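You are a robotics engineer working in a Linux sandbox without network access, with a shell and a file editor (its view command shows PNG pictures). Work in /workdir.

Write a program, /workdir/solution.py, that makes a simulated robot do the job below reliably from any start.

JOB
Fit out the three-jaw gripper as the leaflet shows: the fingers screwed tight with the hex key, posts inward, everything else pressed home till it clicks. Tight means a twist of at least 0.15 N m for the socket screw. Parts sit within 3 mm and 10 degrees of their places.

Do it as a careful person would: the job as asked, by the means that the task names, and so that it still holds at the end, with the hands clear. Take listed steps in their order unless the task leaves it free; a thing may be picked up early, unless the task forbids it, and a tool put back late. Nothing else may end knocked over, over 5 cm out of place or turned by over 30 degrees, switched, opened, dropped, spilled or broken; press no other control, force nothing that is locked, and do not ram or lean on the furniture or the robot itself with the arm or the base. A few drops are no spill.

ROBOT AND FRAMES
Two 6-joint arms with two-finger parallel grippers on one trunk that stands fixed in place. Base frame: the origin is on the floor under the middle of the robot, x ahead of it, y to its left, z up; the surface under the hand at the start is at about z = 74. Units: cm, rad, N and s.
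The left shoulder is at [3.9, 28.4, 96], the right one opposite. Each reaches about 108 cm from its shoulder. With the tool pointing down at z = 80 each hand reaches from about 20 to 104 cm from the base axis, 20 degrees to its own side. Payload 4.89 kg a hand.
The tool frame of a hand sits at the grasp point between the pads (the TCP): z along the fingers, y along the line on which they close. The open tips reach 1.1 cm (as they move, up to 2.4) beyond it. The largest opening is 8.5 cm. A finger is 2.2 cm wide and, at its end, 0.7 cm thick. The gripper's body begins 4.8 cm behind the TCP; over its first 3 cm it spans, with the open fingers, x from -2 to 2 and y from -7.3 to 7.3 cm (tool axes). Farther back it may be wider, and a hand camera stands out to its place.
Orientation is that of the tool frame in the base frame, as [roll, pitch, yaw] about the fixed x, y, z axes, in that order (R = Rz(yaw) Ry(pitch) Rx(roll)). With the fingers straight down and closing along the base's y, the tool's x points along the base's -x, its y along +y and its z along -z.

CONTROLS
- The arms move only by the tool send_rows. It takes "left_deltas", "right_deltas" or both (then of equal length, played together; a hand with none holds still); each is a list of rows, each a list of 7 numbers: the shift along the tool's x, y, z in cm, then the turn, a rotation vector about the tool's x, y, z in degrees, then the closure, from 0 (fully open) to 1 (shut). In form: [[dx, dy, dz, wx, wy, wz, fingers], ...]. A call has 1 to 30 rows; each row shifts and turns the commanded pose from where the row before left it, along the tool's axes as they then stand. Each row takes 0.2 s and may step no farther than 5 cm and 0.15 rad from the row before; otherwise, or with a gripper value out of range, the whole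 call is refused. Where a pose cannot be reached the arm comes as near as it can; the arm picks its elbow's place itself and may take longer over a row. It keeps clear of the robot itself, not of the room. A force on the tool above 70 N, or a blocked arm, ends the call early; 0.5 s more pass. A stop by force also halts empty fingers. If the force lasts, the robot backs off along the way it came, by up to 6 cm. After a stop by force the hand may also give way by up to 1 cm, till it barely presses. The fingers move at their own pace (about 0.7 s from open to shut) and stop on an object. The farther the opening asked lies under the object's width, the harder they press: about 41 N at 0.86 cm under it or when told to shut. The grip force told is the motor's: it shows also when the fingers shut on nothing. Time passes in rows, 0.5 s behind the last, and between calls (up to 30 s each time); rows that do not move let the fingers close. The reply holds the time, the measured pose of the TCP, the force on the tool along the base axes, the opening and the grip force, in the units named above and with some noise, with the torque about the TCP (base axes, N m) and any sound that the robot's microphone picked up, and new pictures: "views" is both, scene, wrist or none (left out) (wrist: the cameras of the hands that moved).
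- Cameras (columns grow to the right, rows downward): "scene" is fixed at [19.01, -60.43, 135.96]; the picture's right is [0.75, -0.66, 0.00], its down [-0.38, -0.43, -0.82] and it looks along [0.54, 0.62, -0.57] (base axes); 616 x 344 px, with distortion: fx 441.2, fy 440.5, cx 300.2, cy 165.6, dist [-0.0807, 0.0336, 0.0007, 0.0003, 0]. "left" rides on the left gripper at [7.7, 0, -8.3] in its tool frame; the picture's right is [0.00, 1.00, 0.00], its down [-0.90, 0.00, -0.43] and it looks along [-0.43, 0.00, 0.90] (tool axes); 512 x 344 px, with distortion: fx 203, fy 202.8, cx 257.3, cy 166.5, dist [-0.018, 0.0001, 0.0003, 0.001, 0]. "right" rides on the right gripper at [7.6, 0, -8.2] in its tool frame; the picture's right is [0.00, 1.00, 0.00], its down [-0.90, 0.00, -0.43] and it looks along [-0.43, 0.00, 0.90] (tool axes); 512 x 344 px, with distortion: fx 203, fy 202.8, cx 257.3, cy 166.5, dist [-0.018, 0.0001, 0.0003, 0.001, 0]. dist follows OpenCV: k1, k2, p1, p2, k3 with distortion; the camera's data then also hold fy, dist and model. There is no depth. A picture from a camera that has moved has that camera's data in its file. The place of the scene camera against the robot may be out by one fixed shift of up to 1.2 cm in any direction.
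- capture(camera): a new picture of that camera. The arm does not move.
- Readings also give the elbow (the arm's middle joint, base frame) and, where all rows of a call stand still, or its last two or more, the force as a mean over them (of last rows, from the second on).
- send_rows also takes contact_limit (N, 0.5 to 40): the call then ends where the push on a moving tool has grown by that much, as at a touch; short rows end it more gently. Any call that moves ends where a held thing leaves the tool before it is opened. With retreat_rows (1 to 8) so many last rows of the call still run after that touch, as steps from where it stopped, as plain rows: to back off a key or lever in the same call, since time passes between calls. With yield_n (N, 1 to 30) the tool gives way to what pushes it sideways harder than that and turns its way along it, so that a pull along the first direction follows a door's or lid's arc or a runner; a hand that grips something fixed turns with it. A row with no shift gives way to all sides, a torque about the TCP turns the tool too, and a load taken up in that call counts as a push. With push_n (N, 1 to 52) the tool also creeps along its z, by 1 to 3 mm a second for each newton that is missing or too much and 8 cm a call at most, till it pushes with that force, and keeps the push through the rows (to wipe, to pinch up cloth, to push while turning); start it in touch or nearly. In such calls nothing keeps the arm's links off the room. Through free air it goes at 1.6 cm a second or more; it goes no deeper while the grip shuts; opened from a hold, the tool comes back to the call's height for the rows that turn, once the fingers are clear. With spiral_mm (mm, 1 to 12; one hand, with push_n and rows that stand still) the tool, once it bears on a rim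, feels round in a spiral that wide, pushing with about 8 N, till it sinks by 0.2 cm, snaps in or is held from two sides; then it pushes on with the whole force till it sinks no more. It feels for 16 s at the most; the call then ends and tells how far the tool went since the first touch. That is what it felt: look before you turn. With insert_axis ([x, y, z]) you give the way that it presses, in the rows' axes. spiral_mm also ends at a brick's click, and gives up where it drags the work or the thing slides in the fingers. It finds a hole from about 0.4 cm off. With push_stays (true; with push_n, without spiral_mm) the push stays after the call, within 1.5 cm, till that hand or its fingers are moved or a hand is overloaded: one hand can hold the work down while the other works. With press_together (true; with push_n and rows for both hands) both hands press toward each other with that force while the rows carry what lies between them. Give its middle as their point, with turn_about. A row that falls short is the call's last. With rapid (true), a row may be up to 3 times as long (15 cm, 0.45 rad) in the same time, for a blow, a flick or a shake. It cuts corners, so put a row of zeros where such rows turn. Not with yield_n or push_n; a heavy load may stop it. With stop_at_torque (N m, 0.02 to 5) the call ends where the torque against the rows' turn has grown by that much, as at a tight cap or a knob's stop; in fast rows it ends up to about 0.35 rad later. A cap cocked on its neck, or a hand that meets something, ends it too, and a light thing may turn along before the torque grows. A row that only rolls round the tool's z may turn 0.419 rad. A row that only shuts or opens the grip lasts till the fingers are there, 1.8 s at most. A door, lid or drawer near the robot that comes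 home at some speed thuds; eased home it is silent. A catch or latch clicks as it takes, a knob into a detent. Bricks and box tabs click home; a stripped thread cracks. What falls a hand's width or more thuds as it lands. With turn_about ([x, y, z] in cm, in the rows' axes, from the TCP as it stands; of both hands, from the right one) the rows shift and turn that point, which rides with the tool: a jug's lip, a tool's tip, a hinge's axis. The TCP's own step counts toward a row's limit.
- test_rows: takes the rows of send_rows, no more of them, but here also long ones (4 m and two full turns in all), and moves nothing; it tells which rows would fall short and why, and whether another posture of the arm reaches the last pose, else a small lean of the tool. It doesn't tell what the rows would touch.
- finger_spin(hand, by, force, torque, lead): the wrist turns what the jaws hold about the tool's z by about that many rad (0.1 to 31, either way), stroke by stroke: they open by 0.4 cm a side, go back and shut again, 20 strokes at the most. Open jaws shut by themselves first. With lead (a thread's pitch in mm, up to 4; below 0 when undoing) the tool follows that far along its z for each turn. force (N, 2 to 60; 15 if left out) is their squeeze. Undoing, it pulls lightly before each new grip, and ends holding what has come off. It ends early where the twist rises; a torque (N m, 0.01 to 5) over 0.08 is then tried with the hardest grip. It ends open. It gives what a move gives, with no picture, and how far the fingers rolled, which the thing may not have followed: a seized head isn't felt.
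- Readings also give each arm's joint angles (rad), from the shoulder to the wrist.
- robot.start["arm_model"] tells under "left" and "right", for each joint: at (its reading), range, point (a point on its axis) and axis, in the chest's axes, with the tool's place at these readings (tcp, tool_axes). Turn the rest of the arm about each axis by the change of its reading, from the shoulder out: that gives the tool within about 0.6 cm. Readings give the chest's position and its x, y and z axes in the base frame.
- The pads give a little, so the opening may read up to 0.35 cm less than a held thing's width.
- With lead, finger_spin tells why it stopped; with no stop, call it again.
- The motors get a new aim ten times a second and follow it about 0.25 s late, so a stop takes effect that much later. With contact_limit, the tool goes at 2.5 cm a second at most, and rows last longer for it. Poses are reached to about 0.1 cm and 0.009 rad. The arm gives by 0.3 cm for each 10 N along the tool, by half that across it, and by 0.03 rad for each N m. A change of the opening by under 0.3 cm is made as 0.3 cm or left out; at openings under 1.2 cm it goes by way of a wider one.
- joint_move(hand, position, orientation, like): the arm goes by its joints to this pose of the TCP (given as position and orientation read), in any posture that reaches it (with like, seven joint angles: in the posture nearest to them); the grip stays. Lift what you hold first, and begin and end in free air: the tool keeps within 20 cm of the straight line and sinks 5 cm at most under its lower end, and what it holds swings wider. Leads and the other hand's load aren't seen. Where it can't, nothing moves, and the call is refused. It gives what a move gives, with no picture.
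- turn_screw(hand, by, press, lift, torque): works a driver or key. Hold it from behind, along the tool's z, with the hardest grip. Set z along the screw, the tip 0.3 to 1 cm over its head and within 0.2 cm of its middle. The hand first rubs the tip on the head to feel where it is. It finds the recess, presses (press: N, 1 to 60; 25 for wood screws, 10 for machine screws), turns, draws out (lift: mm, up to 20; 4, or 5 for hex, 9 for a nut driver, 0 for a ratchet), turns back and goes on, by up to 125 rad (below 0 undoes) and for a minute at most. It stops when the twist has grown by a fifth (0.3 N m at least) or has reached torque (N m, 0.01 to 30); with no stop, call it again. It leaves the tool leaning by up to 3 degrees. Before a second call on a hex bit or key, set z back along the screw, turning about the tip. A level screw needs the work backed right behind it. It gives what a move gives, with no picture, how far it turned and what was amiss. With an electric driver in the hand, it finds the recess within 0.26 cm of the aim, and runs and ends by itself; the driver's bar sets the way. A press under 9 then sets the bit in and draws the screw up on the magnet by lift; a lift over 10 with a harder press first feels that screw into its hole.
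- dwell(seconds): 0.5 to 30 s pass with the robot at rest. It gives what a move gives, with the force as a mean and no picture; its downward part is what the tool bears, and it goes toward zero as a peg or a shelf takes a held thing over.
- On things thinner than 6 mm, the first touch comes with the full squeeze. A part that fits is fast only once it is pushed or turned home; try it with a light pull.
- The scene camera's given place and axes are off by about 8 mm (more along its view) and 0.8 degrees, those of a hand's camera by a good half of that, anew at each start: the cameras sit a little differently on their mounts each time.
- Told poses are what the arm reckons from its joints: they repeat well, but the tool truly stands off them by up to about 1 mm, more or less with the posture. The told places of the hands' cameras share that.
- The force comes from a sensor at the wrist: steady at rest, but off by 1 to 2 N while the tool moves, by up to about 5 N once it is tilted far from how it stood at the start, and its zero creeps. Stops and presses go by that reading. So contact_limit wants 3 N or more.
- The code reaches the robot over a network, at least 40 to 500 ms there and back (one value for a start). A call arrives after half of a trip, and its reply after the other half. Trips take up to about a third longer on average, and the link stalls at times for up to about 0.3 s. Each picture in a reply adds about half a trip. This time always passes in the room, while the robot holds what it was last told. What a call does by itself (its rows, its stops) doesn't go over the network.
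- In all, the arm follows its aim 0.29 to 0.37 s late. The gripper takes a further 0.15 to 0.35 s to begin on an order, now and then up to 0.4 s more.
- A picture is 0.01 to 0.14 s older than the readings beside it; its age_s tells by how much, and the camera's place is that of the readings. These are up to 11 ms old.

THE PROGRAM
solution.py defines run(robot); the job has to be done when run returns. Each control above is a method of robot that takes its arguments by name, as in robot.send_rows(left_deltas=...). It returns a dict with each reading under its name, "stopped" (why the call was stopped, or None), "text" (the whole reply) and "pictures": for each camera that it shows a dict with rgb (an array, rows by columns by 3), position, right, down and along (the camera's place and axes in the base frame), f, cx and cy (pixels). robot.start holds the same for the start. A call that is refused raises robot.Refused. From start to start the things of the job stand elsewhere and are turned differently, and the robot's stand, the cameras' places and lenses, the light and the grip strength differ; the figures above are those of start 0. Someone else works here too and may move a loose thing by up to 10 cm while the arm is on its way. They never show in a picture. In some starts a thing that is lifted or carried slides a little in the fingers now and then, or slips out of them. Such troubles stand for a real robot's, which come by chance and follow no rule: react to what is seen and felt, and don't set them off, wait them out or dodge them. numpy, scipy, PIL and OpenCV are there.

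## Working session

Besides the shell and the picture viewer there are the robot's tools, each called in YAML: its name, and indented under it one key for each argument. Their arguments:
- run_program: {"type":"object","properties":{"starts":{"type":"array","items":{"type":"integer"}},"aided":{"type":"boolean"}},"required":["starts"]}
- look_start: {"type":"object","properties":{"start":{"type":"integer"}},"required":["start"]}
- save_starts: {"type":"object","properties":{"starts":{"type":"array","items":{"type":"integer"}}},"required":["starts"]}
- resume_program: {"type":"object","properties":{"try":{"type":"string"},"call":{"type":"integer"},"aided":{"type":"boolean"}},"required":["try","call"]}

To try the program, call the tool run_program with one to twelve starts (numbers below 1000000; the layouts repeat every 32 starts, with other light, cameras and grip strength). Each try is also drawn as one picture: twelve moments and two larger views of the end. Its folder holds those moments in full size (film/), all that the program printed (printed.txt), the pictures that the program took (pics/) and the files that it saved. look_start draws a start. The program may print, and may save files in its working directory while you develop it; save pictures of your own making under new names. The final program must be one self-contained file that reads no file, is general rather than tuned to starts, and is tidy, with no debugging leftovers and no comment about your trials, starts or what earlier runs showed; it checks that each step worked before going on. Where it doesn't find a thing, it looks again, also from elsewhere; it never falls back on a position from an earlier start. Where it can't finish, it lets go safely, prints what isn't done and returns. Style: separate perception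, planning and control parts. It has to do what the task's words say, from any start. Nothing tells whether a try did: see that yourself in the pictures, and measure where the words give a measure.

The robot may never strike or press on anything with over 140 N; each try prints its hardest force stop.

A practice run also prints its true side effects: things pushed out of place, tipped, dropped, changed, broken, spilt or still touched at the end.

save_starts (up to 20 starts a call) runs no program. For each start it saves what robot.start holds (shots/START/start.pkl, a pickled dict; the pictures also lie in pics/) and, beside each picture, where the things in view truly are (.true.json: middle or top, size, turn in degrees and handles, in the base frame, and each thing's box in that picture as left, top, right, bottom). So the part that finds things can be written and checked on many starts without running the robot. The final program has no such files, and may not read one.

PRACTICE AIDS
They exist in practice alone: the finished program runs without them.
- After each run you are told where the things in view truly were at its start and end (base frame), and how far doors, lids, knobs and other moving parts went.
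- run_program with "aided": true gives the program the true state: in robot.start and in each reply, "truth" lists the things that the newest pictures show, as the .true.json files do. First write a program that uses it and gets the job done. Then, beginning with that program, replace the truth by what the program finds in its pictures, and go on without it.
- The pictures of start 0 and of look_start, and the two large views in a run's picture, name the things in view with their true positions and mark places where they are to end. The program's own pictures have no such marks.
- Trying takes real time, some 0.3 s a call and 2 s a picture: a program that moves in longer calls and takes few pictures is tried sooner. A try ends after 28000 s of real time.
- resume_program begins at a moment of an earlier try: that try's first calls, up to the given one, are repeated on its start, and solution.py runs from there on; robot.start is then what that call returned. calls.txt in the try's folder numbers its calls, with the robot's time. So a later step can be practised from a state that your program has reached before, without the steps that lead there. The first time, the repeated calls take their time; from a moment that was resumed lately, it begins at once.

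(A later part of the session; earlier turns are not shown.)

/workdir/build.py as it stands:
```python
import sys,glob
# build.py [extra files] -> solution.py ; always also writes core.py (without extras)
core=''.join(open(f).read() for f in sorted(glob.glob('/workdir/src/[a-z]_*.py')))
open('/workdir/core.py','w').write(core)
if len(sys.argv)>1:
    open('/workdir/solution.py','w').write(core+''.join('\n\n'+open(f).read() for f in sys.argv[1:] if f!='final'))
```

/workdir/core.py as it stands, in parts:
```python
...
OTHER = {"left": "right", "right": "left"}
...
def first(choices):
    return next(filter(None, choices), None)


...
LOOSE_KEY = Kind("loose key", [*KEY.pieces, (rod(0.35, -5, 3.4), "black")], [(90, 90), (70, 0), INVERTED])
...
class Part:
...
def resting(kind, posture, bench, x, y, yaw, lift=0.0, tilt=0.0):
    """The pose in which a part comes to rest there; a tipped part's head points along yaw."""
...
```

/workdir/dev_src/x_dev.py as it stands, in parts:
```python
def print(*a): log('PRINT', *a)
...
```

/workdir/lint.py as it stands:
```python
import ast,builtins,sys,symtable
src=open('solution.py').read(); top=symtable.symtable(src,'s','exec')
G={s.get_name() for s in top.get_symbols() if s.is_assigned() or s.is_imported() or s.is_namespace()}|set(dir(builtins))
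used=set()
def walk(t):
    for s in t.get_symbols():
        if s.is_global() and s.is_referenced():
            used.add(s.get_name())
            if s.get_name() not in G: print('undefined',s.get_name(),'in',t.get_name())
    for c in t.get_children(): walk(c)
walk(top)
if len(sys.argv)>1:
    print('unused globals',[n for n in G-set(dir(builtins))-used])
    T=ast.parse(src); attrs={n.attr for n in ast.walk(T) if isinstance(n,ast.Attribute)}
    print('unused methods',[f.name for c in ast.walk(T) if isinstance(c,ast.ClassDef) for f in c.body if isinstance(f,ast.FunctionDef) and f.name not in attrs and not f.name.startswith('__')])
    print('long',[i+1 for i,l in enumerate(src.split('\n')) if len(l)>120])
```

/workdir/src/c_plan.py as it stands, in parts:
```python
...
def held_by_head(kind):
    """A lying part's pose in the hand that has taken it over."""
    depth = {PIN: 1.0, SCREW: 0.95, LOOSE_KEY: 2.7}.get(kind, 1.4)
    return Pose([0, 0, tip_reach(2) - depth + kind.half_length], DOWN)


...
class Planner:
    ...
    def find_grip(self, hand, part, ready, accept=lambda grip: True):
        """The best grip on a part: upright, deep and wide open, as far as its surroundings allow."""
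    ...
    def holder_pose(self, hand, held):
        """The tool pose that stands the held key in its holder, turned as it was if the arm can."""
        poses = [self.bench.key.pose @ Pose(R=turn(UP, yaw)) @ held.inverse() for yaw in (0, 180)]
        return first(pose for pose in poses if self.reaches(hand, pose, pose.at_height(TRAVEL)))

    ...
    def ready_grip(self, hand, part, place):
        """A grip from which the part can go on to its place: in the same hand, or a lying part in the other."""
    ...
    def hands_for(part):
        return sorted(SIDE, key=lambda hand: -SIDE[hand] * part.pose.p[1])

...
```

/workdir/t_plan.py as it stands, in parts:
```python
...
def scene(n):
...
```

```bash
cd /workdir; for n in 321 336 332 341; do echo == $n; cut -c1-260 runs/047_start$n/printed.txt; grep -v "send_rows$" runs/047_start$n/calls.txt | head -8; done; sed -n 345,440p src/e_job.py
```

```text
== 321
Trouble: the fingers did not close on the pad
The gripper is fitted out.
== 336
The gripper is fitted out.
== 332
Trouble: a move was stopped (stopped in row 20 (right hand): the held thing left the tool; the commanded pose is now the measured one)
The gripper is fitted out.
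== 341
Trouble: a move was stopped (stopped in row 3 (right hand): the held thing left the tool; the commanded pose is now the measured one)
Trouble: a move was stopped (stopped in row 21 (left hand): the held thing left the tool; the commanded pose is now the measured one)
Trouble: the finger slid down in the fingers
Trouble: a move was stopped (stopped in row 2 (left hand): the held thing left the tool; the commanded pose is now the measured one)
Trouble: a move was stopped (stopped in row 11 (right hand): the held thing left the tool; the commanded pose is now the measured one)
The gripper is fitted out.
        entry = 1.45 if kind is PIN else 1.25

        def height():
            return hands.pose(hand).p[2] - home.p[2]

        self.carry(hand, home.shifted((entry + 1) * UP))
        hands.touch(hand, home.shifted(-0.3 * UP))
        if height() > 0.45:
            hands.push(hand, 8 if kind in (FINGER, SCREW) else 14, spiral_mm=4)
        if height() > entry - 0.35:
            hands.back_off(hand, 4)
            raise Failed(f"the {kind.name} did not go in")
        hands.set_gap(hand, gap)
        del self.held[hand]
        hands.back_off(hand, 4)
        return home

    def press_home(self, hand, kind, place, R):
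        """Presses on a part's top with the shut fingers, harder until it has clicked; tells how far it stands proud."""
        hands = self.hands
        top = self.bench.fixtures[hand] @ place @ vec(POST * (kind is FINGER), 0, kind.half_length + tip_reach(0))
        pose = Pose(top, R)
        hands.go({hand: [pose.at_height(max(hands.aim[hand].p[2], top[2] + 2)), pose.shifted(2 * UP)]})
        hands.set_gap(hand, 0)
        hands.touch(hand, pose.shifted(-0.7 * UP))
        for force in (6,) if kind in (FINGER, SCREW) else (20, 32, 38, 44):
            if hands.pose(hand).p[2] > top[2] - 0.45:
                hands.push(hand, force)
            if hands.clicked:
                break
        proud = hands.pose(hand).p[2] - top[2]
        hands.back_off(hand, 4)
        return proud

    def pull_out(self, hand, kind, held, home):
        """Tries a part with a light pull; tells whether it came out, in which case the hand holds it."""
        hands, width = self.hands, 2 * kind.radius(kind.half_length - 0.2)
        hands.set_gap(hand, width + 1.2)
        hands.go({hand: [home.shifted(2.5 * UP)]})
        hands.touch(hand, home)
        if hands.set_gap(hand, 0) < 0.4:
            raise Failed(f"the {kind.name} is not in its place")
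        if hands.touch(hand, hands.aim[hand].shifted(2 * UP), 10, 0.15) and hands.holds(hand):
            hands.set_gap(hand, width + 1.2)
            hands.back_off(hand, 4)
            return False
        self.held[hand] = kind, held
        hands.back_off(hand, 3)
        self.check_hold(hand)
        return True

    def mount(self, kind, place):
        """Mounts one part. A pin clicks one way round only, so one that stays loose is turned over."""
        for _ in range(4):
            hand = self.fetch(kind, place)
            held, self.hands.clicked = self.held[hand][1], False
            home = self.insert(hand, place)
            proud = self.press_home(hand, kind, place, home.R)
            if proud < -0.45:
                raise Failed(f"the {kind.name} is not in its place")
            seated = abs(proud) < 0.3 if kind in (FINGER, SCREW) else self.hands.clicked
            if kind is PIN and proud < 0.25:
                held = held @ Pose(R=turn(X, 180))
            if seated or not self.pull_out(hand, kind, held, home.shifted(max(proud, 0) * UP)):
                self.bench.mounted.append(Part(kind, self.bench.frame @ place))
                return
            self.lay_down(hand)
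        raise Failed(f"the {kind.name} does not go home")

    def go_over(self, kind, holds, place, gap):
        """Brings an empty hand over a mounted part; gives the hand and a pose at which it could hold it."""
        for hand, held in itertools.product(sorted(SIDE, key=self.is_parked), holds):
            if pose := self.planner.mount_pose(hand, kind, held, place, gap):
                self.make_way(hand)
                self.hands.go({hand: self.hands.way_to(hand, pose.at_height(TRAVEL))})
                return hand, pose
        raise Failed(f"the mounted {kind.name} is out of reach")

    def square_finger(self, place):
        """Feels for a finger's post and sets its bar straight by a squeeze; one that has swung too far comes off."""
        hands, finger = self.hands, self.bench.mounted_at(place)
        hand, pose = self.go_over(FINGER, BAR_HOLDS, place, SWING_GAP)
        inward = abs(self.press_home(hand, FINGER, place, pose.R)) < 0.3
        hands.set_gap(hand, SWING_GAP)
        hands.go({hand: [pose.shifted(5 * UP)]})
        hands.touch(hand, pose, 4, 0.35)
        gap = hands.set_gap(hand, 0)
        square = inward and gap < 2.25
        if square or gap < 1.5:
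            hands.set_gap(hand, 3.2)
        else:
            self.held[hand] = FINGER, pose.inverse() @ finger.pose
        hands.back_off(hand, 5)
        if not square:
            self.bench.mounted.remove(finger)
            raise Failed("a finger has been knocked out of line")
```

```bash
cd /workdir; export OMP_NUM_THREADS=1 OPENBLAS_NUM_THREADS=1; grep -n "LOOSE_KEY =" -A6 src/*.py; grep -n "^LYING" src/*.py; cat > t_hold2.py <<'E'
from dev import *
src=open('t_plan.py').read().split('def ways')[0]; exec(src)
h=held_by_head(LOOSE_KEY)
print(LOOSE_KEY.postures)
for n in (0,4,8):
    B,P=scene(n); B.parts=[]
    for po in LOOSE_KEY.postures:
      g=[];o=[]
      for y,yaw in itertools.product((-18,18),(0,90,180,270)):
        k=Part(LOOSE_KEY,resting(LOOSE_KEY,po,B,B.frame.p[0]-4,B.frame.p[1]+y,yaw),.5,po); B.parts.append(k)
        r=first(P.ready_grip(hd,k,None) for hd in P.hands_for(k)); g.append(r.hand[0] if r else '-')
        r=first(P.holder_pose(OTHER[hd],h) and P.find_grip(hd,k,True) for hd in P.hands_for(k)); o.append(r.hand[0] if r else '-'); B.parts.remove(k)
      print(n,po,'new',''.join(g),'old',''.join(o))
E
timeout 200 python3 t_hold2.py
```

```text
src/a_base.py:265:LOOSE_KEY = Kind("loose key", [*KEY.pieces, (rod(0.35, -5, 3.4), "black")], [(90, 90), (70, 0), INVERTED])
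src/a_base.py-266-HOLDER = Kind("key holder", [(box(-2.8, 2.8, -2.8, 2.8, -2.25, 2.25), "grey")], [UPRIGHT])
src/a_base.py-267-KEY_TIP, KEY_HEIGHT = vec(0, 0, -5), 5.5
src/a_base.py-268-KEY_STAND = [LOOSE_KEY.solids[1], HOLDER.solids[0].placed(Pose((HOLDER.half_length - KEY_HEIGHT) * UP))]
src/a_base.py-269-
src/a_base.py-270-# Where the parts' middles come to be; a screw's place is where it rests before it is turned.
src/a_base.py-271-PLACES = {BLUE: [Pose(OPEN_PORT + 0.6 * UP)], RED: [Pose(SHUT_PORT + 0.6 * UP)], PUSHER: [Pose(7.9 * UP)],
[(90, 90), (70, 0), (180, 0)]
0 (90, 90) new lllll-l- old lllll-l-
0 (70, 0) new -------- old --------
0 (180, 0) new -------- old --------
4 (90, 90) new lllll-l- old lllll-l-
4 (70, 0) new -------- old --------
4 (180, 0) new -------- old --------
8 (90, 90) new ----l-l- old ----l-l-
8 (70, 0) new -------- old --------
8 (180, 0) new -------- old --------
```

```bash
cd /workdir; python3 build.py final && python3 lint.py x; python3 -c "import solution; print('ok')"; cp -r src src_v12; cp solution.py /tmp/solution_v12.py; diff /tmp/solution_v11.py solution.py | wc -l
```

```text
unused globals ['run']
unused methods []
long []
ok
22
```

run_program:
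  starts: [324,352,355,357,360,362,367,371,375,377,381,388]

```text
start 324: the program ran to its end; ended at 1965 s after 752 calls; force stops 0; side effects: none; picture: runs/048_start324/film.png
truly, at the start (base frame, cm): gripper finger middle [57.8, -36.9, 76.3], turned -81.0 degrees; gripper finger middle [34.9, -18.4, 76.3], turned 176.0 degrees; gripper finger middle [34.7, -6.3, 76.3], turned -109.0 degrees; brass pusher middle [46.3, -15.3, 75.2], turned 106.0 degrees; blue air coupling middle [45.6, 34.2, 74.8], turned 76.0 degrees; red air coupling middle [38.1, 3.2, 74.8], turned -50.0 degrees; dowel pin middle [31.8, 29.3, 74.5], turned -73.0 degrees; dowel pin middle [46.5, 9.9, 74.5], turned 133.0 degrees; dowel pin middle [59.6, 3.4, 75.3], turned -90.0 degrees; socket screw middle [58.1, 33.1, 74.5], turned 89.0 degrees; socket screw middle [48.2, 28.6, 74.5], turned -9.0 degrees; socket screw middle [64.4, 24.1, 74.5], turned -107.0 degrees; orange finger pad middle [66.4, -31.1, 74.9], turned 175.0 degrees; orange finger pad middle [39.3, -4.0, 74.9], turned -123.0 degrees; orange finger pad middle [48.6, -32.4, 74.9], turned 152.0 degrees; tee-handle hex key middle [38.5, -28.8, 79.5], turned -28.0 degrees
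truly, at the end (base frame, cm): gripper finger middle [57.0, -3.0, 83.7], turned -4.0 degrees; gripper finger middle [50.3, 0.9, 83.7], turned 120.0 degrees; gripper finger middle [50.2, -6.9, 83.7], turned -119.0 degrees; brass pusher middle [52.5, -3.0, 81.9], turned -119.0 degrees; blue air coupling middle [44.6, -0.6, 78.6], turned 75.0 degrees; red air coupling middle [44.6, -5.4, 78.6], turned 120.0 degrees; dowel pin middle [50.3, -6.9, 81.3], turned 5.0 degrees; dowel pin middle [57.0, -3.0, 81.4], turned 128.0 degrees; socket screw middle [49.5, -8.3, 81.9], turned 132.0 degrees; socket screw middle [58.6, -3.0, 81.9], turned 92.0 degrees; socket screw middle [49.4, 2.3, 81.9], turned -179.0 degrees; orange finger pad middle [51.0, -5.5, 85.6], turned 175.0 degrees; orange finger pad middle [51.1, -0.5, 85.6], turned -110.0 degrees; orange finger pad middle [55.4, -2.8, 85.6], turned 156.0 degrees; tee-handle hex key middle [38.5, -28.8, 79.5], turned -27.0 degrees; screw holder middle [54.0, 18.5, 74.8], turned -90.0 degrees
Trouble: a move was stopped (stopped in row 5 (right hand): the held thing left the tool; the commanded pose is now the measured one)
Trouble: a move was stopped (stopped in row 6 (left hand): the held thing left the tool; the commanded pose is now the measured one)
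Trouble: a move was stopped (stopped in row 11 (right hand): the held thing left the tool; the commanded pose is now the measured one)
Trouble: a move was stopped (stopped in row 7 (left hand): the held thing left the tool; the commanded pose is now the measured one)
The gripper is fitted out.

start 352: the program ran to its end; ended at 1718 s after 625 calls; force stops 0; side effects: none; picture: runs/048_start352/film.png
truly, at the start (base frame, cm): gripper finger middle [73.0, -39.4, 76.3], turned 14.0 degrees; gripper finger middle [73.0, -16.1, 76.3], turned -17.0 degrees; gripper finger middle [58.5, -26.2, 76.3], turned 130.0 degrees; brass pusher middle [66.4, -23.1, 75.2], turned -150.0 degrees; blue air coupling middle [84.1, 9.4, 74.8], turned -94.0 degrees; red air coupling middle [57.0, 10.0, 74.8], turned 86.0 degrees; dowel pin middle [64.7, 4.4, 75.3], turned -147.0 degrees; dowel pin middle [58.1, -2.8, 74.5], turned -54.0 degrees; dowel pin middle [83.5, 28.5, 74.5], turned -64.0 degrees; socket screw middle [78.3, 29.7, 74.5], turned 176.0 degrees; socket screw middle [82.6, 19.6, 74.5], turned 158.0 degrees; socket screw middle [56.8, -11.7, 74.5], turned -162.0 degrees; orange finger pad middle [69.8, 7.3, 74.9], turned 59.0 degrees; orange finger pad middle [68.6, -34.7, 74.9], turned 163.0 degrees; orange finger pad middle [81.2, -14.3, 74.9], turned -61.0 degrees; tee-handle hex key middle [75.4, -26.2, 79.5], turned -25.0 degrees
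truly, at the end (base frame, cm): gripper finger middle [70.3, 0.9, 83.7], turned 120.0 degrees; gripper finger middle [70.2, -6.9, 83.7], turned -120.0 degrees; gripper finger middle [77.0, -3.0, 83.7], turned 0.0 degrees; brass pusher middle [72.5, -3.0, 81.9], turned -120.0 degrees; blue air coupling middle [64.6, -0.6, 78.6], turned 91.0 degrees; red air coupling middle [64.6, -5.4, 78.6], turned 108.0 degrees; dowel pin middle [77.0, -3.0, 81.4], turned 31.0 degrees; dowel pin middle [70.3, 0.9, 81.3], turned -26.0 degrees; socket screw middle [69.5, -8.3, 81.9], turned 135.0 degrees; socket screw middle [78.6, -3.0, 81.9], turned 90.0 degrees; socket screw middle [69.5, 2.3, 81.9], turned -151.0 degrees; orange finger pad middle [71.1, -0.5, 85.6], turned 104.0 degrees; orange finger pad middle [71.0, -5.5, 85.6], turned -172.0 degrees; orange finger pad middle [75.4, -3.0, 85.6], turned -56.0 degrees; tee-handle hex key middle [75.3, -26.2, 79.5], turned -25.0 degrees; key holder middle [75.4, -26.2, 76.2], turned -115.0 degrees
The gripper is fitted out.

start 355: the program ran to its end; ended at 2078 s after 791 calls; force stops 0; side effects: none; picture: runs/048_start355/film.png
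truly, at the start (base frame, cm): gripper finger middle [65.9, -11.6, 76.3], turned -114.0 degrees; gripper finger middle [41.8, 2.2, 76.3], turned 41.0 degrees; gripper finger middle [51.8, -10.2, 76.3], turned -29.0 degrees; brass pusher middle [51.2, -19.1, 75.2], turned 131.0 degrees; blue air coupling middle [68.0, 35.5, 74.8], turned 173.0 degrees; red air coupling middle [56.4, 34.5, 74.8], turned 26.0 degrees; dowel pin middle [34.9, 6.8, 74.5], turned -88.0 degrees; dowel pin middle [67.1, 27.5, 74.5], turned -50.0 degrees; dowel pin middle [63.0, 37.2, 74.5], turned -160.0 degrees; socket screw middle [36.8, 20.5, 74.5], turned 94.0 degrees; socket screw middle [43.2, 15.5, 74.5], turned 137.0 degrees; socket screw middle [40.2, 24.9, 74.5], turned -5.0 degrees; orange finger pad middle [68.3, 8.7, 74.9], turned -150.0 degrees; orange finger pad middle [37.7, 11.6, 74.9], turned 9.0 degrees; orange finger pad middle [40.3, -15.2, 74.9], turned 26.0 degrees; tee-handle hex key middle [54.2, -37.5, 79.5], turned 34.0 degrees
truly, at the end (base frame, cm): gripper finger middle [55.3, 5.9, 83.7], turned 119.0 degrees; gripper finger middle [62.0, 2.0, 83.7], turned 0.0 degrees; gripper finger middle [55.2, -1.9, 83.7], turned -120.0 degrees; brass pusher middle [57.5, 2.0, 81.9], turned -119.0 degrees; blue air coupling middle [49.6, 4.4, 78.6], turned 74.0 degrees; red air coupling middle [49.6, -0.4, 78.6], turned 124.0 degrees; dowel pin middle [55.2, -1.9, 81.4], turned -106.0 degrees; socket screw middle [63.6, 2.0, 81.9], turned 105.0 degrees; socket screw middle [54.5, 7.3, 81.9], turned -25.0 degrees; socket screw middle [54.5, -3.3, 81.9], turned 126.0 degrees; orange finger pad middle [60.4, 2.0, 85.6], turned 179.0 degrees; orange finger pad middle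 [56.0, 4.5, 85.6], turned 16.0 degrees; orange finger pad middle [56.0, -0.5, 85.6], turned 46.0 degrees; tee-handle hex key middle [54.2, -37.4, 79.5], turned -146.0 degrees; screw holder middle [59.0, 23.5, 74.8], turned -90.0 degrees; coupling holder middle [48.0, 25.8, 74.6], turned -90.0 degrees
Trouble: a move was stopped (stopped in row 12 (left hand): the held thing left the tool; the commanded pose is now the measured one)
Trouble: a move was stopped (stopped in row 1 (right hand): the held thing left the tool; the commanded pose is now the measured one)
Trouble: the loose key met something on its way down
The gripper is fitted out.

start 357: the program ran to its end; ended at 1502 s after 588 calls; force stops 0; side effects: none; picture: runs/048_start357/film.png
truly, at the start (base frame, cm): gripper finger middle [63.0, -32.2, 76.3], turned 31.0 degrees; gripper finger middle [49.6, -16.6, 76.3], turned 167.0 degrees; gripper finger middle [62.3, -8.2, 76.3], turned 104.0 degrees; brass pusher middle [44.6, 11.4, 75.2], turned -68.0 degrees; blue air coupling middle [55.5, 22.4, 74.8], turned 37.0 degrees; red air coupling middle [80.2, 37.7, 74.8], turned -65.0 degrees; dowel pin middle [70.9, 26.8, 74.5], turned 51.0 degrees; dowel pin middle [71.9, -10.0, 74.5], turned -173.0 degrees; dowel pin middle [40.6, 35.6, 74.5], turned 94.0 degrees; socket screw middle [77.2, 31.1, 74.5], turned -126.0 degrees; socket screw middle [47.1, -6.5, 74.5], turned 157.0 degrees; socket screw middle [44.6, 4.7, 74.5], turned -93.0 degrees; orange finger pad middle [57.2, -8.8, 74.9], turned 139.0 degrees; orange finger pad middle [52.4, -9.9, 74.9], turned 14.0 degrees; orange finger pad middle [70.3, -6.2, 74.9], turned -125.0 degrees; tee-handle hex key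 middle [50.9, -29.9, 79.5], turned 28.0 degrees
truly, at the end (base frame, cm): gripper finger middle [60.3, 10.9, 83.7], turned 120.0 degrees; gripper finger middle [67.0, 7.0, 83.7], turned 0.0 degrees; gripper finger middle [60.3, 3.1, 83.7], turned -119.0 degrees; brass pusher middle [62.5, 7.0, 81.9], turned 63.0 degrees; blue air coupling middle [54.6, 9.4, 78.6], turned 76.0 degrees; red air coupling middle [54.6, 4.6, 78.6], turned 130.0 degrees; dowel pin middle [60.3, 3.1, 81.3], turned -120.0 degrees; dowel pin middle [67.0, 7.0, 81.3], turned 62.0 degrees; dowel pin middle [60.2, 10.9, 81.4], turned 119.0 degrees; socket screw middle [59.5, 1.7, 81.9], turned 106.0 degrees; socket screw middle [59.5, 12.3, 81.9], turned -145.0 degrees; socket screw middle [68.6, 7.0, 81.9], turned 75.0 degrees; orange finger pad middle [61.1, 4.5, 85.6], turned 133.0 degrees; orange finger pad middle [61.0, 9.5, 85.6], turned 10.0 degrees; orange finger pad middle [65.4, 7.0, 85.6], turned -111.0 degrees; tee-handle hex key middle [50.7, -29.9, 79.5], turned 28.0 degrees
Trouble: the fingers did not close on the pusher
The gripper is fitted out.

start 360: the program ran to its end; ended at 1688 s after 646 calls; force stops 0; side effects: none; picture: runs/048_start360/film.png
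truly, at the start (base frame, cm): gripper finger middle [53.6, -16.6, 76.3], turned -138.0 degrees; gripper finger middle [40.5, -35.4, 76.3], turned 15.0 degrees; gripper finger middle [44.5, -17.6, 76.3], turned 14.0 degrees; brass pusher middle [37.3, 27.4, 75.2], turned 175.0 degrees; blue air coupling middle [56.3, 32.4, 74.8], turned -98.0 degrees; red air coupling middle [42.3, -8.5, 74.8], turned -178.0 degrees; dowel pin middle [72.6, 25.6, 74.5], turned -150.0 degrees; dowel pin middle [61.7, -12.0, 74.9], turned -100.0 degrees; dowel pin middle [45.3, 4.1, 74.5], turned 176.0 degrees; socket screw middle [36.4, 7.2, 74.5], turned -138.0 degrees; socket screw middle [43.4, 15.0, 74.5], turned 51.0 degrees; socket screw middle [41.4, 3.9, 74.5], turned 108.0 degrees; orange finger pad middle [47.9, -24.7, 74.9], turned -142.0 degrees; orange finger pad middle [38.0, -4.9, 74.9], turned -101.0 degrees; orange finger pad middle [70.0, -28.2, 74.9], turned -47.0 degrees; tee-handle hex key middle [55.6, -25.1, 79.5], turned -2.0 degrees
truly, at the end (base frame, cm): gripper finger middle [55.2, 0.9, 83.7], turned 120.0 degrees; gripper finger middle [55.3, -6.9, 83.7], turned -120.0 degrees; gripper finger middle [62.0, -3.0, 83.7], turned 0.0 degrees; brass pusher middle [57.5, -3.0, 81.9], turned 120.0 degrees; blue air coupling middle [49.6, -0.6, 78.6], turned 71.0 degrees; red air coupling middle [49.6, -5.4, 78.6], turned -60.0 degrees; dowel pin middle [55.3, 0.9, 81.3], turned -63.0 degrees; dowel pin middle [55.3, -6.9, 81.3], turned 4.0 degrees; dowel pin middle [62.0, -3.0, 81.4], turned -50.0 degrees; socket screw middle [63.6, -3.0, 81.9], turned 78.0 degrees; socket screw middle [54.5, -8.3, 81.9], turned 118.0 degrees; socket screw middle [54.5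, 2.3, 81.9], turned -179.0 degrees; orange finger pad middle [56.1, -5.5, 85.6], turned 144.0 degrees; orange finger pad middle [60.4, -3.0, 85.6], turned -109.0 degrees; orange finger pad middle [56.1, -0.5, 85.6], turned -53.0 degrees; tee-handle hex key middle [55.5, -25.2, 79.5], turned -1.0 degrees
Trouble: the fingers did not close on the pin
The gripper is fitted out.

start 362: the program ran to its end; ended at 1523 s after 612 calls; force stops 0; side effects: none; picture: runs/048_start362/film.png
truly, at the start (base frame, cm): gripper finger middle [55.4, -21.2, 76.3], turned 151.0 degrees; gripper finger middle [67.0, -28.4, 76.3], turned 73.0 degrees; gripper finger middle [35.5, -18.8, 76.3], turned 123.0 degrees; brass pusher middle [32.0, 34.8, 75.2], turned -125.0 degrees; blue air coupling middle [37.6, 7.5, 74.8], turned 177.0 degrees; red air coupling middle [46.4, 39.3, 74.8], turned 99.0 degrees; dowel pin middle [37.1, 34.9, 74.5], turned -82.0 degrees; dowel pin middle [68.3, 31.8, 74.5], turned 68.0 degrees; dowel pin middle [34.6, 1.1, 74.5], turned -26.0 degrees; socket screw middle [56.0, 10.7, 74.9], turned 38.0 degrees; socket screw middle [31.0, 11.4, 74.5], turned -151.0 degrees; socket screw middle [51.6, 14.1, 74.5], turned -72.0 degrees; orange finger pad middle [41.9, -12.7, 74.9], turned 7.0 degrees; orange finger pad middle [34.6, -11.9, 74.9], turned -53.0 degrees; orange finger pad middle [67.2, -36.8, 74.9], turned 176.0 degrees; stores carton middle [84.2, 49.0, 78.9], turned -88.0 degrees
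truly, at the end (base frame, cm): gripper finger middle [50.2, 5.9, 83.7], turned 120.0 degrees; gripper finger middle [57.0, 2.0, 83.7], turned 1.0 degrees; gripper finger middle [50.2, -1.9, 83.7], turned -120.0 degrees; brass pusher middle [52.5, 2.0, 81.9], turned 104.0 degrees; blue air coupling middle [44.6, 4.4, 78.6], turned 90.0 degrees; red air coupling middle [44.6, -0.4, 78.6], turned 119.0 degrees; dowel pin middle [50.2, 5.9, 81.3], turned -87.0 degrees; dowel pin middle [50.3, -1.9, 81.3], turned 117.0 degrees; dowel pin middle [57.0, 2.0, 81.3], turned 3.0 degrees; socket screw middle [58.6, 2.0, 81.9], turned -104.0 degrees; socket screw middle [49.5, 7.3, 81.9], turned -162.0 degrees; socket screw middle [49.5, -3.3, 81.9], turned 104.0 degrees; orange finger pad middle [55.4, 2.0, 85.6], turned 13.0 degrees; orange finger pad middle [51.0, 4.5, 85.6], turned -44.0 degrees; orange finger pad middle [51.0, -0.5, 85.6], turned -137.0 degrees; stores carton middle [84.2, 49.0, 78.9], turned -88.0 degrees
The gripper is fitted out.

start 367: the program ran to its end; ended at 1625 s after 639 calls; force stops 0; side effects: none; picture: runs/048_start367/film.png
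truly, at the start (base frame, cm): gripper finger middle [49.5, -14.1, 76.3], turned -26.0 degrees; gripper finger middle [42.5, -16.5, 76.3], turned 54.0 degrees; gripper finger middle [49.6, -27.6, 76.3], turned 3.0 degrees; brass pusher middle [32.8, 4.7, 75.2], turned -97.0 degrees; blue air coupling middle [46.3, 37.1, 74.8], turned 49.0 degrees; red air coupling middle [36.7, 33.5, 74.8], turned 156.0 degrees; dowel pin middle [31.1, 31.7, 74.5], turned -70.0 degrees; dowel pin middle [63.3, -2.5, 74.5], turned -79.0 degrees; dowel pin middle [58.6, 38.4, 74.5], turned 0.0 degrees; socket screw middle [43.1, 15.0, 74.5], turned 145.0 degrees; socket screw middle [54.9, 9.4, 75.3], turned -34.0 degrees; socket screw middle [63.0, 12.5, 74.5], turned 90.0 degrees; orange finger pad middle [59.7, -10.1, 74.9], turned 116.0 degrees; orange finger pad middle [46.8, 14.7, 74.9], turned -7.0 degrees; orange finger pad middle [49.3, -20.5, 74.9], turned -131.0 degrees; tee-handle hex key middle [58.9, -30.0, 79.5], turned -25.0 degrees
truly, at the end (base frame, cm): gripper finger middle [57.0, 2.1, 83.7], turned 0.0 degrees; gripper finger middle [50.3, 5.9, 83.7], turned 119.0 degrees; gripper finger middle [50.3, -1.9, 83.7], turned -120.0 degrees; brass pusher middle [52.5, 2.0, 81.9], turned 120.0 degrees; blue air coupling middle [44.6, 4.4, 78.6], turned 93.0 degrees; red air coupling middle [44.6, -0.4, 78.6], turned 137.0 degrees; dowel pin middle [50.3, -1.9, 81.3], turned -7.0 degrees; dowel pin middle [57.0, 2.0, 81.4], turned 125.0 degrees; socket screw middle [58.6, 2.0, 81.9], turned 108.0 degrees; socket screw middle [49.4, 7.3, 81.9], turned 167.0 degrees; socket screw middle [49.5, -3.3, 81.9], turned 124.0 degrees; orange finger pad middle [55.4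, 2.1, 85.6], turned 130.0 degrees; orange finger pad middle [51.1, 4.6, 85.6], turned -3.0 degrees; orange finger pad middle [51.1, -0.5, 85.6], turned -117.0 degrees; tee-handle hex key middle [58.8, -29.9, 79.5], turned -25.0 degrees; stores carton middle [84.2, 49.0, 78.9], turned -88.0 degrees
Trouble: the fingers did not close on the blue coupling
The gripper is fitted out.

start 371: the program ran to its end; ended at 1629 s after 593 calls; force stops 0; side effects: none; picture: runs/048_start371/film.png
truly, at the start (base frame, cm): gripper finger middle [34.1, -21.2, 76.3], turned 41.0 degrees; gripper finger middle [56.9, -18.4, 76.3], turned 82.0 degrees; gripper finger middle [50.9, -31.3, 76.3], turned -64.0 degrees; brass pusher middle [38.7, -11.5, 75.2], turned 94.0 degrees; blue air coupling middle [37.8, 11.5, 74.8], turned 13.0 degrees; red air coupling middle [54.5, 5.8, 75.1], turned 137.0 degrees; dowel pin middle [33.4, 24.7, 74.5], turned 61.0 degrees; dowel pin middle [38.7, 5.6, 74.5], turned -19.0 degrees; dowel pin middle [48.3, 17.4, 74.5], turned 135.0 degrees; socket screw middle [49.9, 29.8, 74.5], turned 74.0 degrees; socket screw middle [46.1, 8.5, 74.5], turned -162.0 degrees; socket screw middle [64.0, 25.5, 74.5], turned -74.0 degrees; orange finger pad middle [30.2, -9.7, 74.9], turned 83.0 degrees; orange finger pad middle [60.6, 5.4, 74.9], turned -73.0 degrees; orange finger pad middle [45.9, -17.3, 74.9], turned 152.0 degrees; gripper leaflet middle [75.8, -4.6, 87.3], turned -88.0 degrees
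truly, at the end (base frame, cm): gripper finger middle [50.3, 0.9, 83.7], turned 121.0 degrees; gripper finger middle [57.0, -3.0, 83.7], turned -1.0 degrees; gripper finger middle [50.3, -6.9, 83.7], turned -120.0 degrees; brass pusher middle [52.5, -3.0, 81.9], turned -119.0 degrees; blue air coupling middle [44.6, -0.6, 78.6], turned 74.0 degrees; red air coupling middle [44.6, -5.4, 78.6], turned -71.0 degrees; dowel pin middle [57.0, -3.0, 81.3], turned 31.0 degrees; socket screw middle [49.5, 2.3, 81.9], turned -165.0 degrees; socket screw middle [49.5, -8.3, 81.9], turned 136.0 degrees; socket screw middle [58.6, -3.0, 81.9], turned 75.0 degrees; orange finger pad middle [51.1, -5.5, 85.6], turned 72.0 degrees; orange finger pad middle [55.4, -3.0, 85.6], turned 31.0 degrees; orange finger pad middle [51.1, -0.5, 85.6], turned 157.0 degrees; gripper leaflet middle [75.8, -4.6, 87.3], turned -88.0 degrees; stores carton middle [84.9, -34.8, 78.4], turned -95.0 degrees; tee-handle hex key middle [43.0, -26.6, 79.5], turned 35.0 degrees
The gripper is fitted out.

start 375: the program ran to its end; ended at 1534 s after 574 calls; force stops 0; side effects: none; picture: runs/048_start375/film.png
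truly, at the start (base frame, cm): gripper finger middle [72.0, -36.0, 76.3], turned -69.0 degrees; gripper finger middle [71.4, -24.7, 76.3], turned -141.0 degrees; gripper finger middle [51.2, -20.7, 76.3], turned 134.0 degrees; brass pusher middle [66.7, 17.1, 75.2], turned -178.0 degrees; blue air coupling middle [37.4, 13.4, 74.8], turned 21.0 degrees; red air coupling middle [51.4, 34.7, 74.8], turned -134.0 degrees; dowel pin middle [55.9, 34.0, 74.5], turned 121.0 degrees; dowel pin middle [66.6, 11.1, 74.5], turned -75.0 degrees; dowel pin middle [42.8, 4.6, 74.5], turned 100.0 degrees; socket screw middle [68.4, 27.2, 74.5], turned 174.0 degrees; socket screw middle [62.1, 36.1, 74.5], turned 154.0 degrees; socket screw middle [35.0, 26.9, 74.5], turned -109.0 degrees; orange finger pad middle [48.4, 16.4, 74.9], turned -143.0 degrees; orange finger pad middle [58.6, -16.0, 74.9], turned -82.0 degrees; orange finger pad middle [63.4, -9.8, 74.9], turned -163.0 degrees; tee-handle hex key middle [56.7, -29.8, 79.5], turned 17.0 degrees
truly, at the end (base frame, cm): gripper finger middle [55.2, 5.9, 83.7], turned 120.0 degrees; gripper finger middle [55.2, -1.9, 83.7], turned -120.0 degrees; gripper finger middle [62.0, 2.0, 83.7], turned 0.0 degrees; brass pusher middle [57.5, 2.0, 81.9], turned 120.0 degrees; blue air coupling middle [49.6, 4.4, 78.6], turned 76.0 degrees; red air coupling middle [49.6, -0.4, 78.6], turned 119.0 degrees; dowel pin middle [55.2, -1.9, 81.4], turned 114.0 degrees; dowel pin middle [55.2, 5.9, 81.4], turned -40.0 degrees; dowel pin middle [62.0, 2.0, 81.4], turned 95.0 degrees; socket screw middle [63.6, 2.0, 81.9], turned 75.0 degrees; socket screw middle [54.5, 7.3, 81.9], turned -174.0 degrees; socket screw middle [54.5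, -3.3, 81.9], turned 110.0 degrees; orange finger pad middle [60.4, 2.0, 85.6], turned -161.0 degrees; orange finger pad middle [56.0, -0.5, 85.6], turned -62.0 degrees; orange finger pad middle [56.0, 4.5, 85.6], turned -136.0 degrees; tee-handle hex key middle [56.8, -29.7, 79.5], turned 17.0 degrees
The gripper is fitted out.

start 377: the program ran to its end; ended at 1546 s after 607 calls; force stops 0; side effects: none; picture: runs/048_start377/film.png
truly, at the start (base frame, cm): gripper finger middle [36.9, 6.0, 76.3], turned 141.0 degrees; gripper finger middle [61.6, -21.0, 76.3], turned -91.0 degrees; gripper finger middle [61.4, -27.5, 76.3], turned -24.0 degrees; brass pusher middle [36.2, 32.9, 75.2], turned -72.0 degrees; blue air coupling middle [32.0, 16.1, 74.8], turned -37.0 degrees; red air coupling middle [53.0, 29.3, 74.8], turned 109.0 degrees; dowel pin middle [62.1, 32.8, 74.5], turned 172.0 degrees; dowel pin middle [63.0, 3.5, 74.5], turned 70.0 degrees; dowel pin middle [62.4, 8.4, 74.5], turned 139.0 degrees; socket screw middle [69.2, 22.7, 74.5], turned 43.0 degrees; socket screw middle [51.8, 7.4, 74.5], turned -58.0 degrees; socket screw middle [53.6, 34.8, 74.5], turned -10.0 degrees; orange finger pad middle [31.5, -29.1, 74.9], turned -103.0 degrees; orange finger pad middle [54.1, -41.5, 74.9], turned -48.0 degrees; orange finger pad middle [39.1, -27.9, 74.9], turned 35.0 degrees; tee-handle hex key middle [49.0, -25.4, 79.5], turned -3.0 degrees
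truly, at the end (base frame, cm): gripper finger middle [50.3, -6.9, 83.7], turned -120.0 degrees; gripper finger middle [50.3, 0.9, 83.7], turned 120.0 degrees; gripper finger middle [57.0, -3.0, 83.7], turned -2.0 degrees; brass pusher middle [52.5, -3.0, 81.9], turned 12.0 degrees; blue air coupling middle [44.6, -0.6, 78.6], turned 74.0 degrees; red air coupling middle [44.6, -5.4, 78.6], turned 124.0 degrees; dowel pin middle [50.3, -6.9, 81.3], turned 30.0 degrees; dowel pin middle [57.0, -3.0, 81.3], turned 112.0 degrees; socket screw middle [49.5, -8.3, 81.9], turned 138.0 degrees; socket screw middle [58.6, -3.0, 81.9], turned 104.0 degrees; socket screw middle [49.5, 2.3, 81.9], turned -166.0 degrees; orange finger pad middle [51.1, -5.5, 85.6], turned -64.0 degrees; orange finger pad middle [51.1, -0.5, 85.6], turned -11.0 degrees; orange finger pad middle [55.4, -2.9, 85.6], turned 50.0 degrees; tee-handle hex key middle [49.2, -25.5, 79.5], turned -3.0 degrees; gripper leaflet middle [78.5, -3.3, 87.3], turned -97.0 degrees
Trouble: a move was stopped (stopped in row 24 (left hand): the held thing left the tool; the commanded pose is now the measured one)
The gripper is fitted out.

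start 381: the program ran to its end; ended at 1879 s after 668 calls; force stops 0; side effects: none; picture: runs/048_start381/film.png
truly, at the start (base frame, cm): gripper finger middle [48.8, -32.4, 76.3], turned 50.0 degrees; gripper finger middle [34.4, -30.3, 76.3], turned -166.0 degrees; gripper finger middle [50.5, -9.5, 76.3], turned -11.0 degrees; brass pusher middle [25.7, -5.5, 75.2], turned -138.0 degrees; blue air coupling middle [55.7, 13.6, 74.8], turned -72.0 degrees; red air coupling middle [41.6, 30.3, 74.8], turned -63.0 degrees; dowel pin middle [40.8, 17.4, 74.5], turned -166.0 degrees; dowel pin middle [40.8, -9.9, 74.5], turned -58.0 degrees; dowel pin middle [29.3, 14.9, 74.5], turned 165.0 degrees; socket screw middle [49.8, 9.5, 75.3], turned 159.0 degrees; socket screw middle [26.7, 7.7, 74.5], turned -153.0 degrees; socket screw middle [42.4, 37.4, 74.5], turned 42.0 degrees; orange finger pad middle [34.7, 12.1, 74.9], turned -31.0 degrees; orange finger pad middle [34.5, -10.7, 74.9], turned -28.0 degrees; orange finger pad middle [32.3, -4.7, 74.9], turned 82.0 degrees; tee-handle hex key middle [40.7, -22.1, 79.5], turned -9.0 degrees
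truly, at the end (base frame, cm): gripper finger middle [45.3, 5.9, 83.7], turned 117.0 degrees; gripper finger middle [45.3, -1.9, 83.7], turned -120.0 degrees; gripper finger middle [52.0, 2.0, 83.7], turned -5.0 degrees; brass pusher middle [47.5, 2.0, 81.9], turned -121.0 degrees; blue air coupling middle [39.6, 4.4, 78.6], turned 76.0 degrees; red air coupling middle [39.6, -0.4, 78.6], turned -57.0 degrees; dowel pin middle [45.3, 5.9, 81.4], turned -89.0 degrees; dowel pin middle [45.3, -1.9, 81.3], turned 143.0 degrees; dowel pin middle [52.0, 2.0, 81.4], turned 123.0 degrees; socket screw middle [44.5, 7.3, 81.9], turned 168.0 degrees; socket screw middle [44.5, -3.3, 81.9], turned 138.0 degrees; socket screw middle [53.6, 2.0, 81.9], turned 108.0 degrees; orange finger pad middle [50.4, 2.2, 85.6], turned -36.0 degrees; orange finger pad middle [46.0, 4.5, 85.6], turned -25.0 degrees; orange finger pad middle [46.1, -0.6, 85.6], turned 88.0 degrees; tee-handle hex key middle [40.6, -22.1, 79.5], turned -9.0 degrees
Trouble: the fingers did not close on the red coupling
The gripper is fitted out.

start 388: the program ran to its end; ended at 2857 s after 924 calls; force stops 0; side effects: gr screw on the floor; picture: runs/048_start388/film.png
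truly, at the start (base frame, cm): gripper finger middle [57.8, -36.9, 76.3], turned -81.0 degrees; gripper finger middle [34.9, -18.4, 76.3], turned 176.0 degrees; gripper finger middle [34.7, -6.3, 76.3], turned -109.0 degrees; brass pusher middle [46.3, -15.3, 75.2], turned 106.0 degrees; blue air coupling middle [45.6, 34.2, 74.8], turned 76.0 degrees; red air coupling middle [38.1, 3.2, 74.8], turned -50.0 degrees; dowel pin middle [31.8, 29.3, 74.5], turned -73.0 degrees; dowel pin middle [46.5, 9.9, 74.5], turned 133.0 degrees; dowel pin middle [59.6, 3.4, 75.3], turned -90.0 degrees; socket screw middle [58.1, 33.1, 74.5], turned 89.0 degrees; socket screw middle [48.2, 28.6, 74.5], turned -9.0 degrees; socket screw middle [64.4, 24.1, 74.5], turned -107.0 degrees; orange finger pad middle [66.4, -31.1, 74.9], turned 175.0 degrees; orange finger pad middle [39.3, -4.0, 74.9], turned -123.0 degrees; orange finger pad middle [48.6, -32.4, 74.9], turned 152.0 degrees; tee-handle hex key middle [38.5, -28.8, 79.5], turned -28.0 degrees
truly, at the end (base frame, cm): gripper finger middle [57.1, -3.0, 83.7], turned 0.0 degrees; gripper finger middle [50.3, -6.9, 83.7], turned -120.0 degrees; gripper finger middle [50.3, 0.9, 83.7], turned 120.0 degrees; brass pusher middle [52.5, -3.0, 81.9], turned -110.0 degrees; blue air coupling middle [44.6, -0.6, 78.6], turned 76.0 degrees; red air coupling middle [44.6, -5.4, 78.6], turned 119.0 degrees; dowel pin middle [50.2, -6.9, 81.3], turned -63.0 degrees; dowel pin middle [50.3, 0.9, 81.4], turned 124.0 degrees; dowel pin middle [57.0, -3.0, 81.3], turned -40.0 degrees; socket screw middle [58.6, -3.0, 82.7], turned 118.0 degrees; socket screw middle [49.4, 2.3, 82.7], turned -58.0 degrees; orange finger pad middle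 [66.4, -31.1, 74.9], turned 175.0 degrees; orange finger pad middle [39.3, -4.0, 74.9], turned -123.0 degrees; orange finger pad middle [48.6, -32.4, 74.9], turned 152.0 degrees; tee-handle hex key middle [38.5, -28.8, 79.5], turned -28.0 degrees; coupling holder middle [43.0, 20.8, 74.6], turned -90.0 degrees
Trouble: a move was stopped (stopped in row 5 (right hand): the held thing left the tool; the commanded pose is now the measured one)
Trouble: the screw slipped from the fingers
Trouble: no screw is to be seen
Trouble: no screw is to be seen
Trouble: no screw is to be seen
Trouble: no screw is to be seen
Trouble: no screw is to be seen
Trouble: no screw is to be seen
Trouble: no screw is to be seen
Trouble: no screw is to be seen
Trouble: no screw is to be seen
Trouble: no screw is to be seen
Trouble: no screw is to be seen
Trouble: no screw is to be seen
Trouble: no screw is to be seen
Trouble: no screw is to be seen
Trouble: no screw is to be seen
Not done: mount screw 3, tighten screw 1, tighten screw 2, tighten screw 3, put the key back, check screw 1, check screw 2, check screw 3, mount pad 1, mount pad 2, mount pad 3, draw the hands back
```

```bash
cd /workdir; cmp solution.py runs/048_start388/solution.py && echo same
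```

```text
same
```

View /workdir/runs/048_start362/film.png

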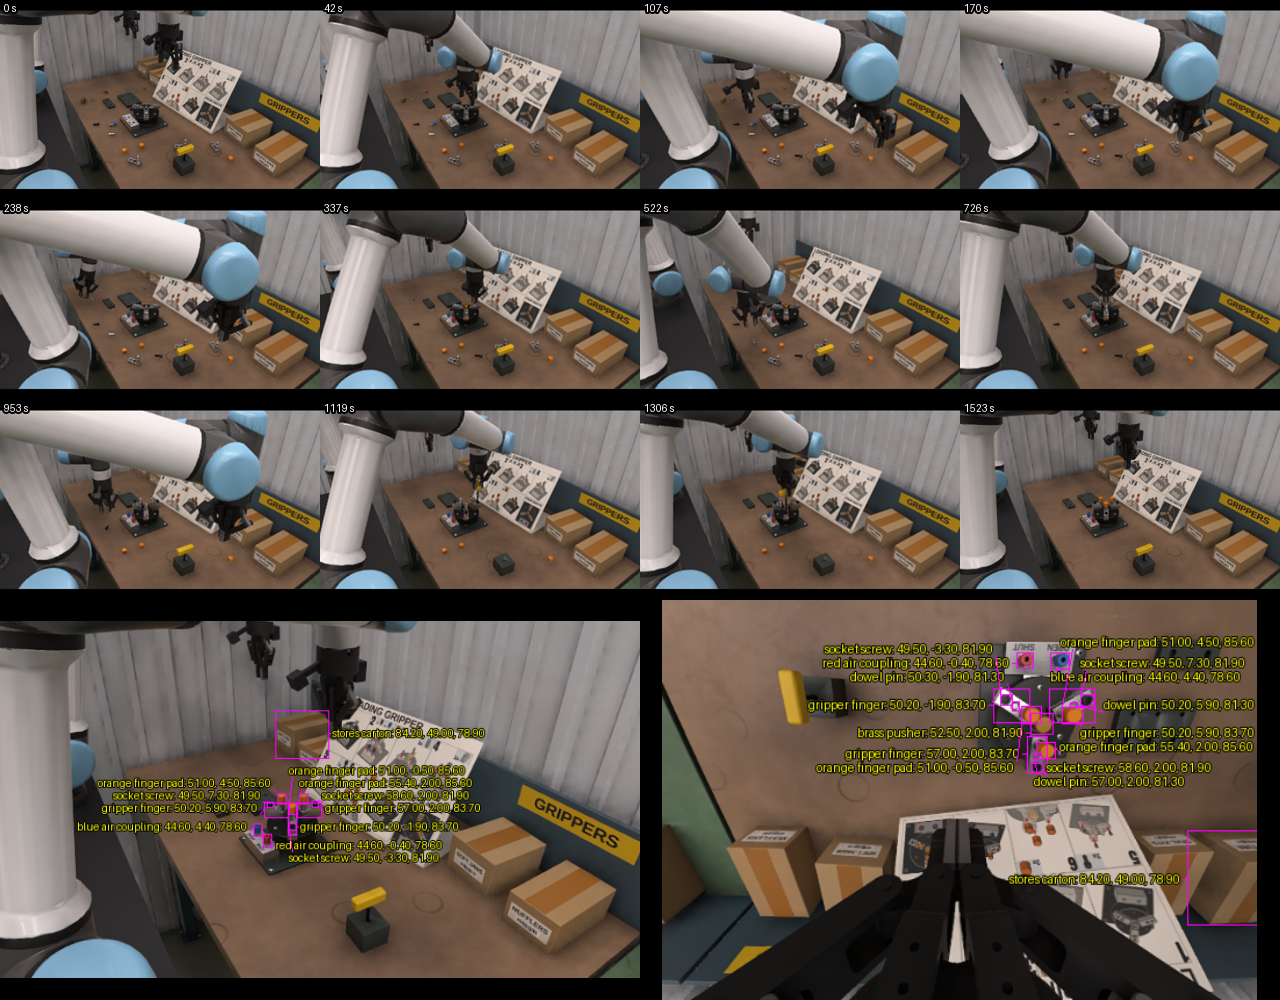

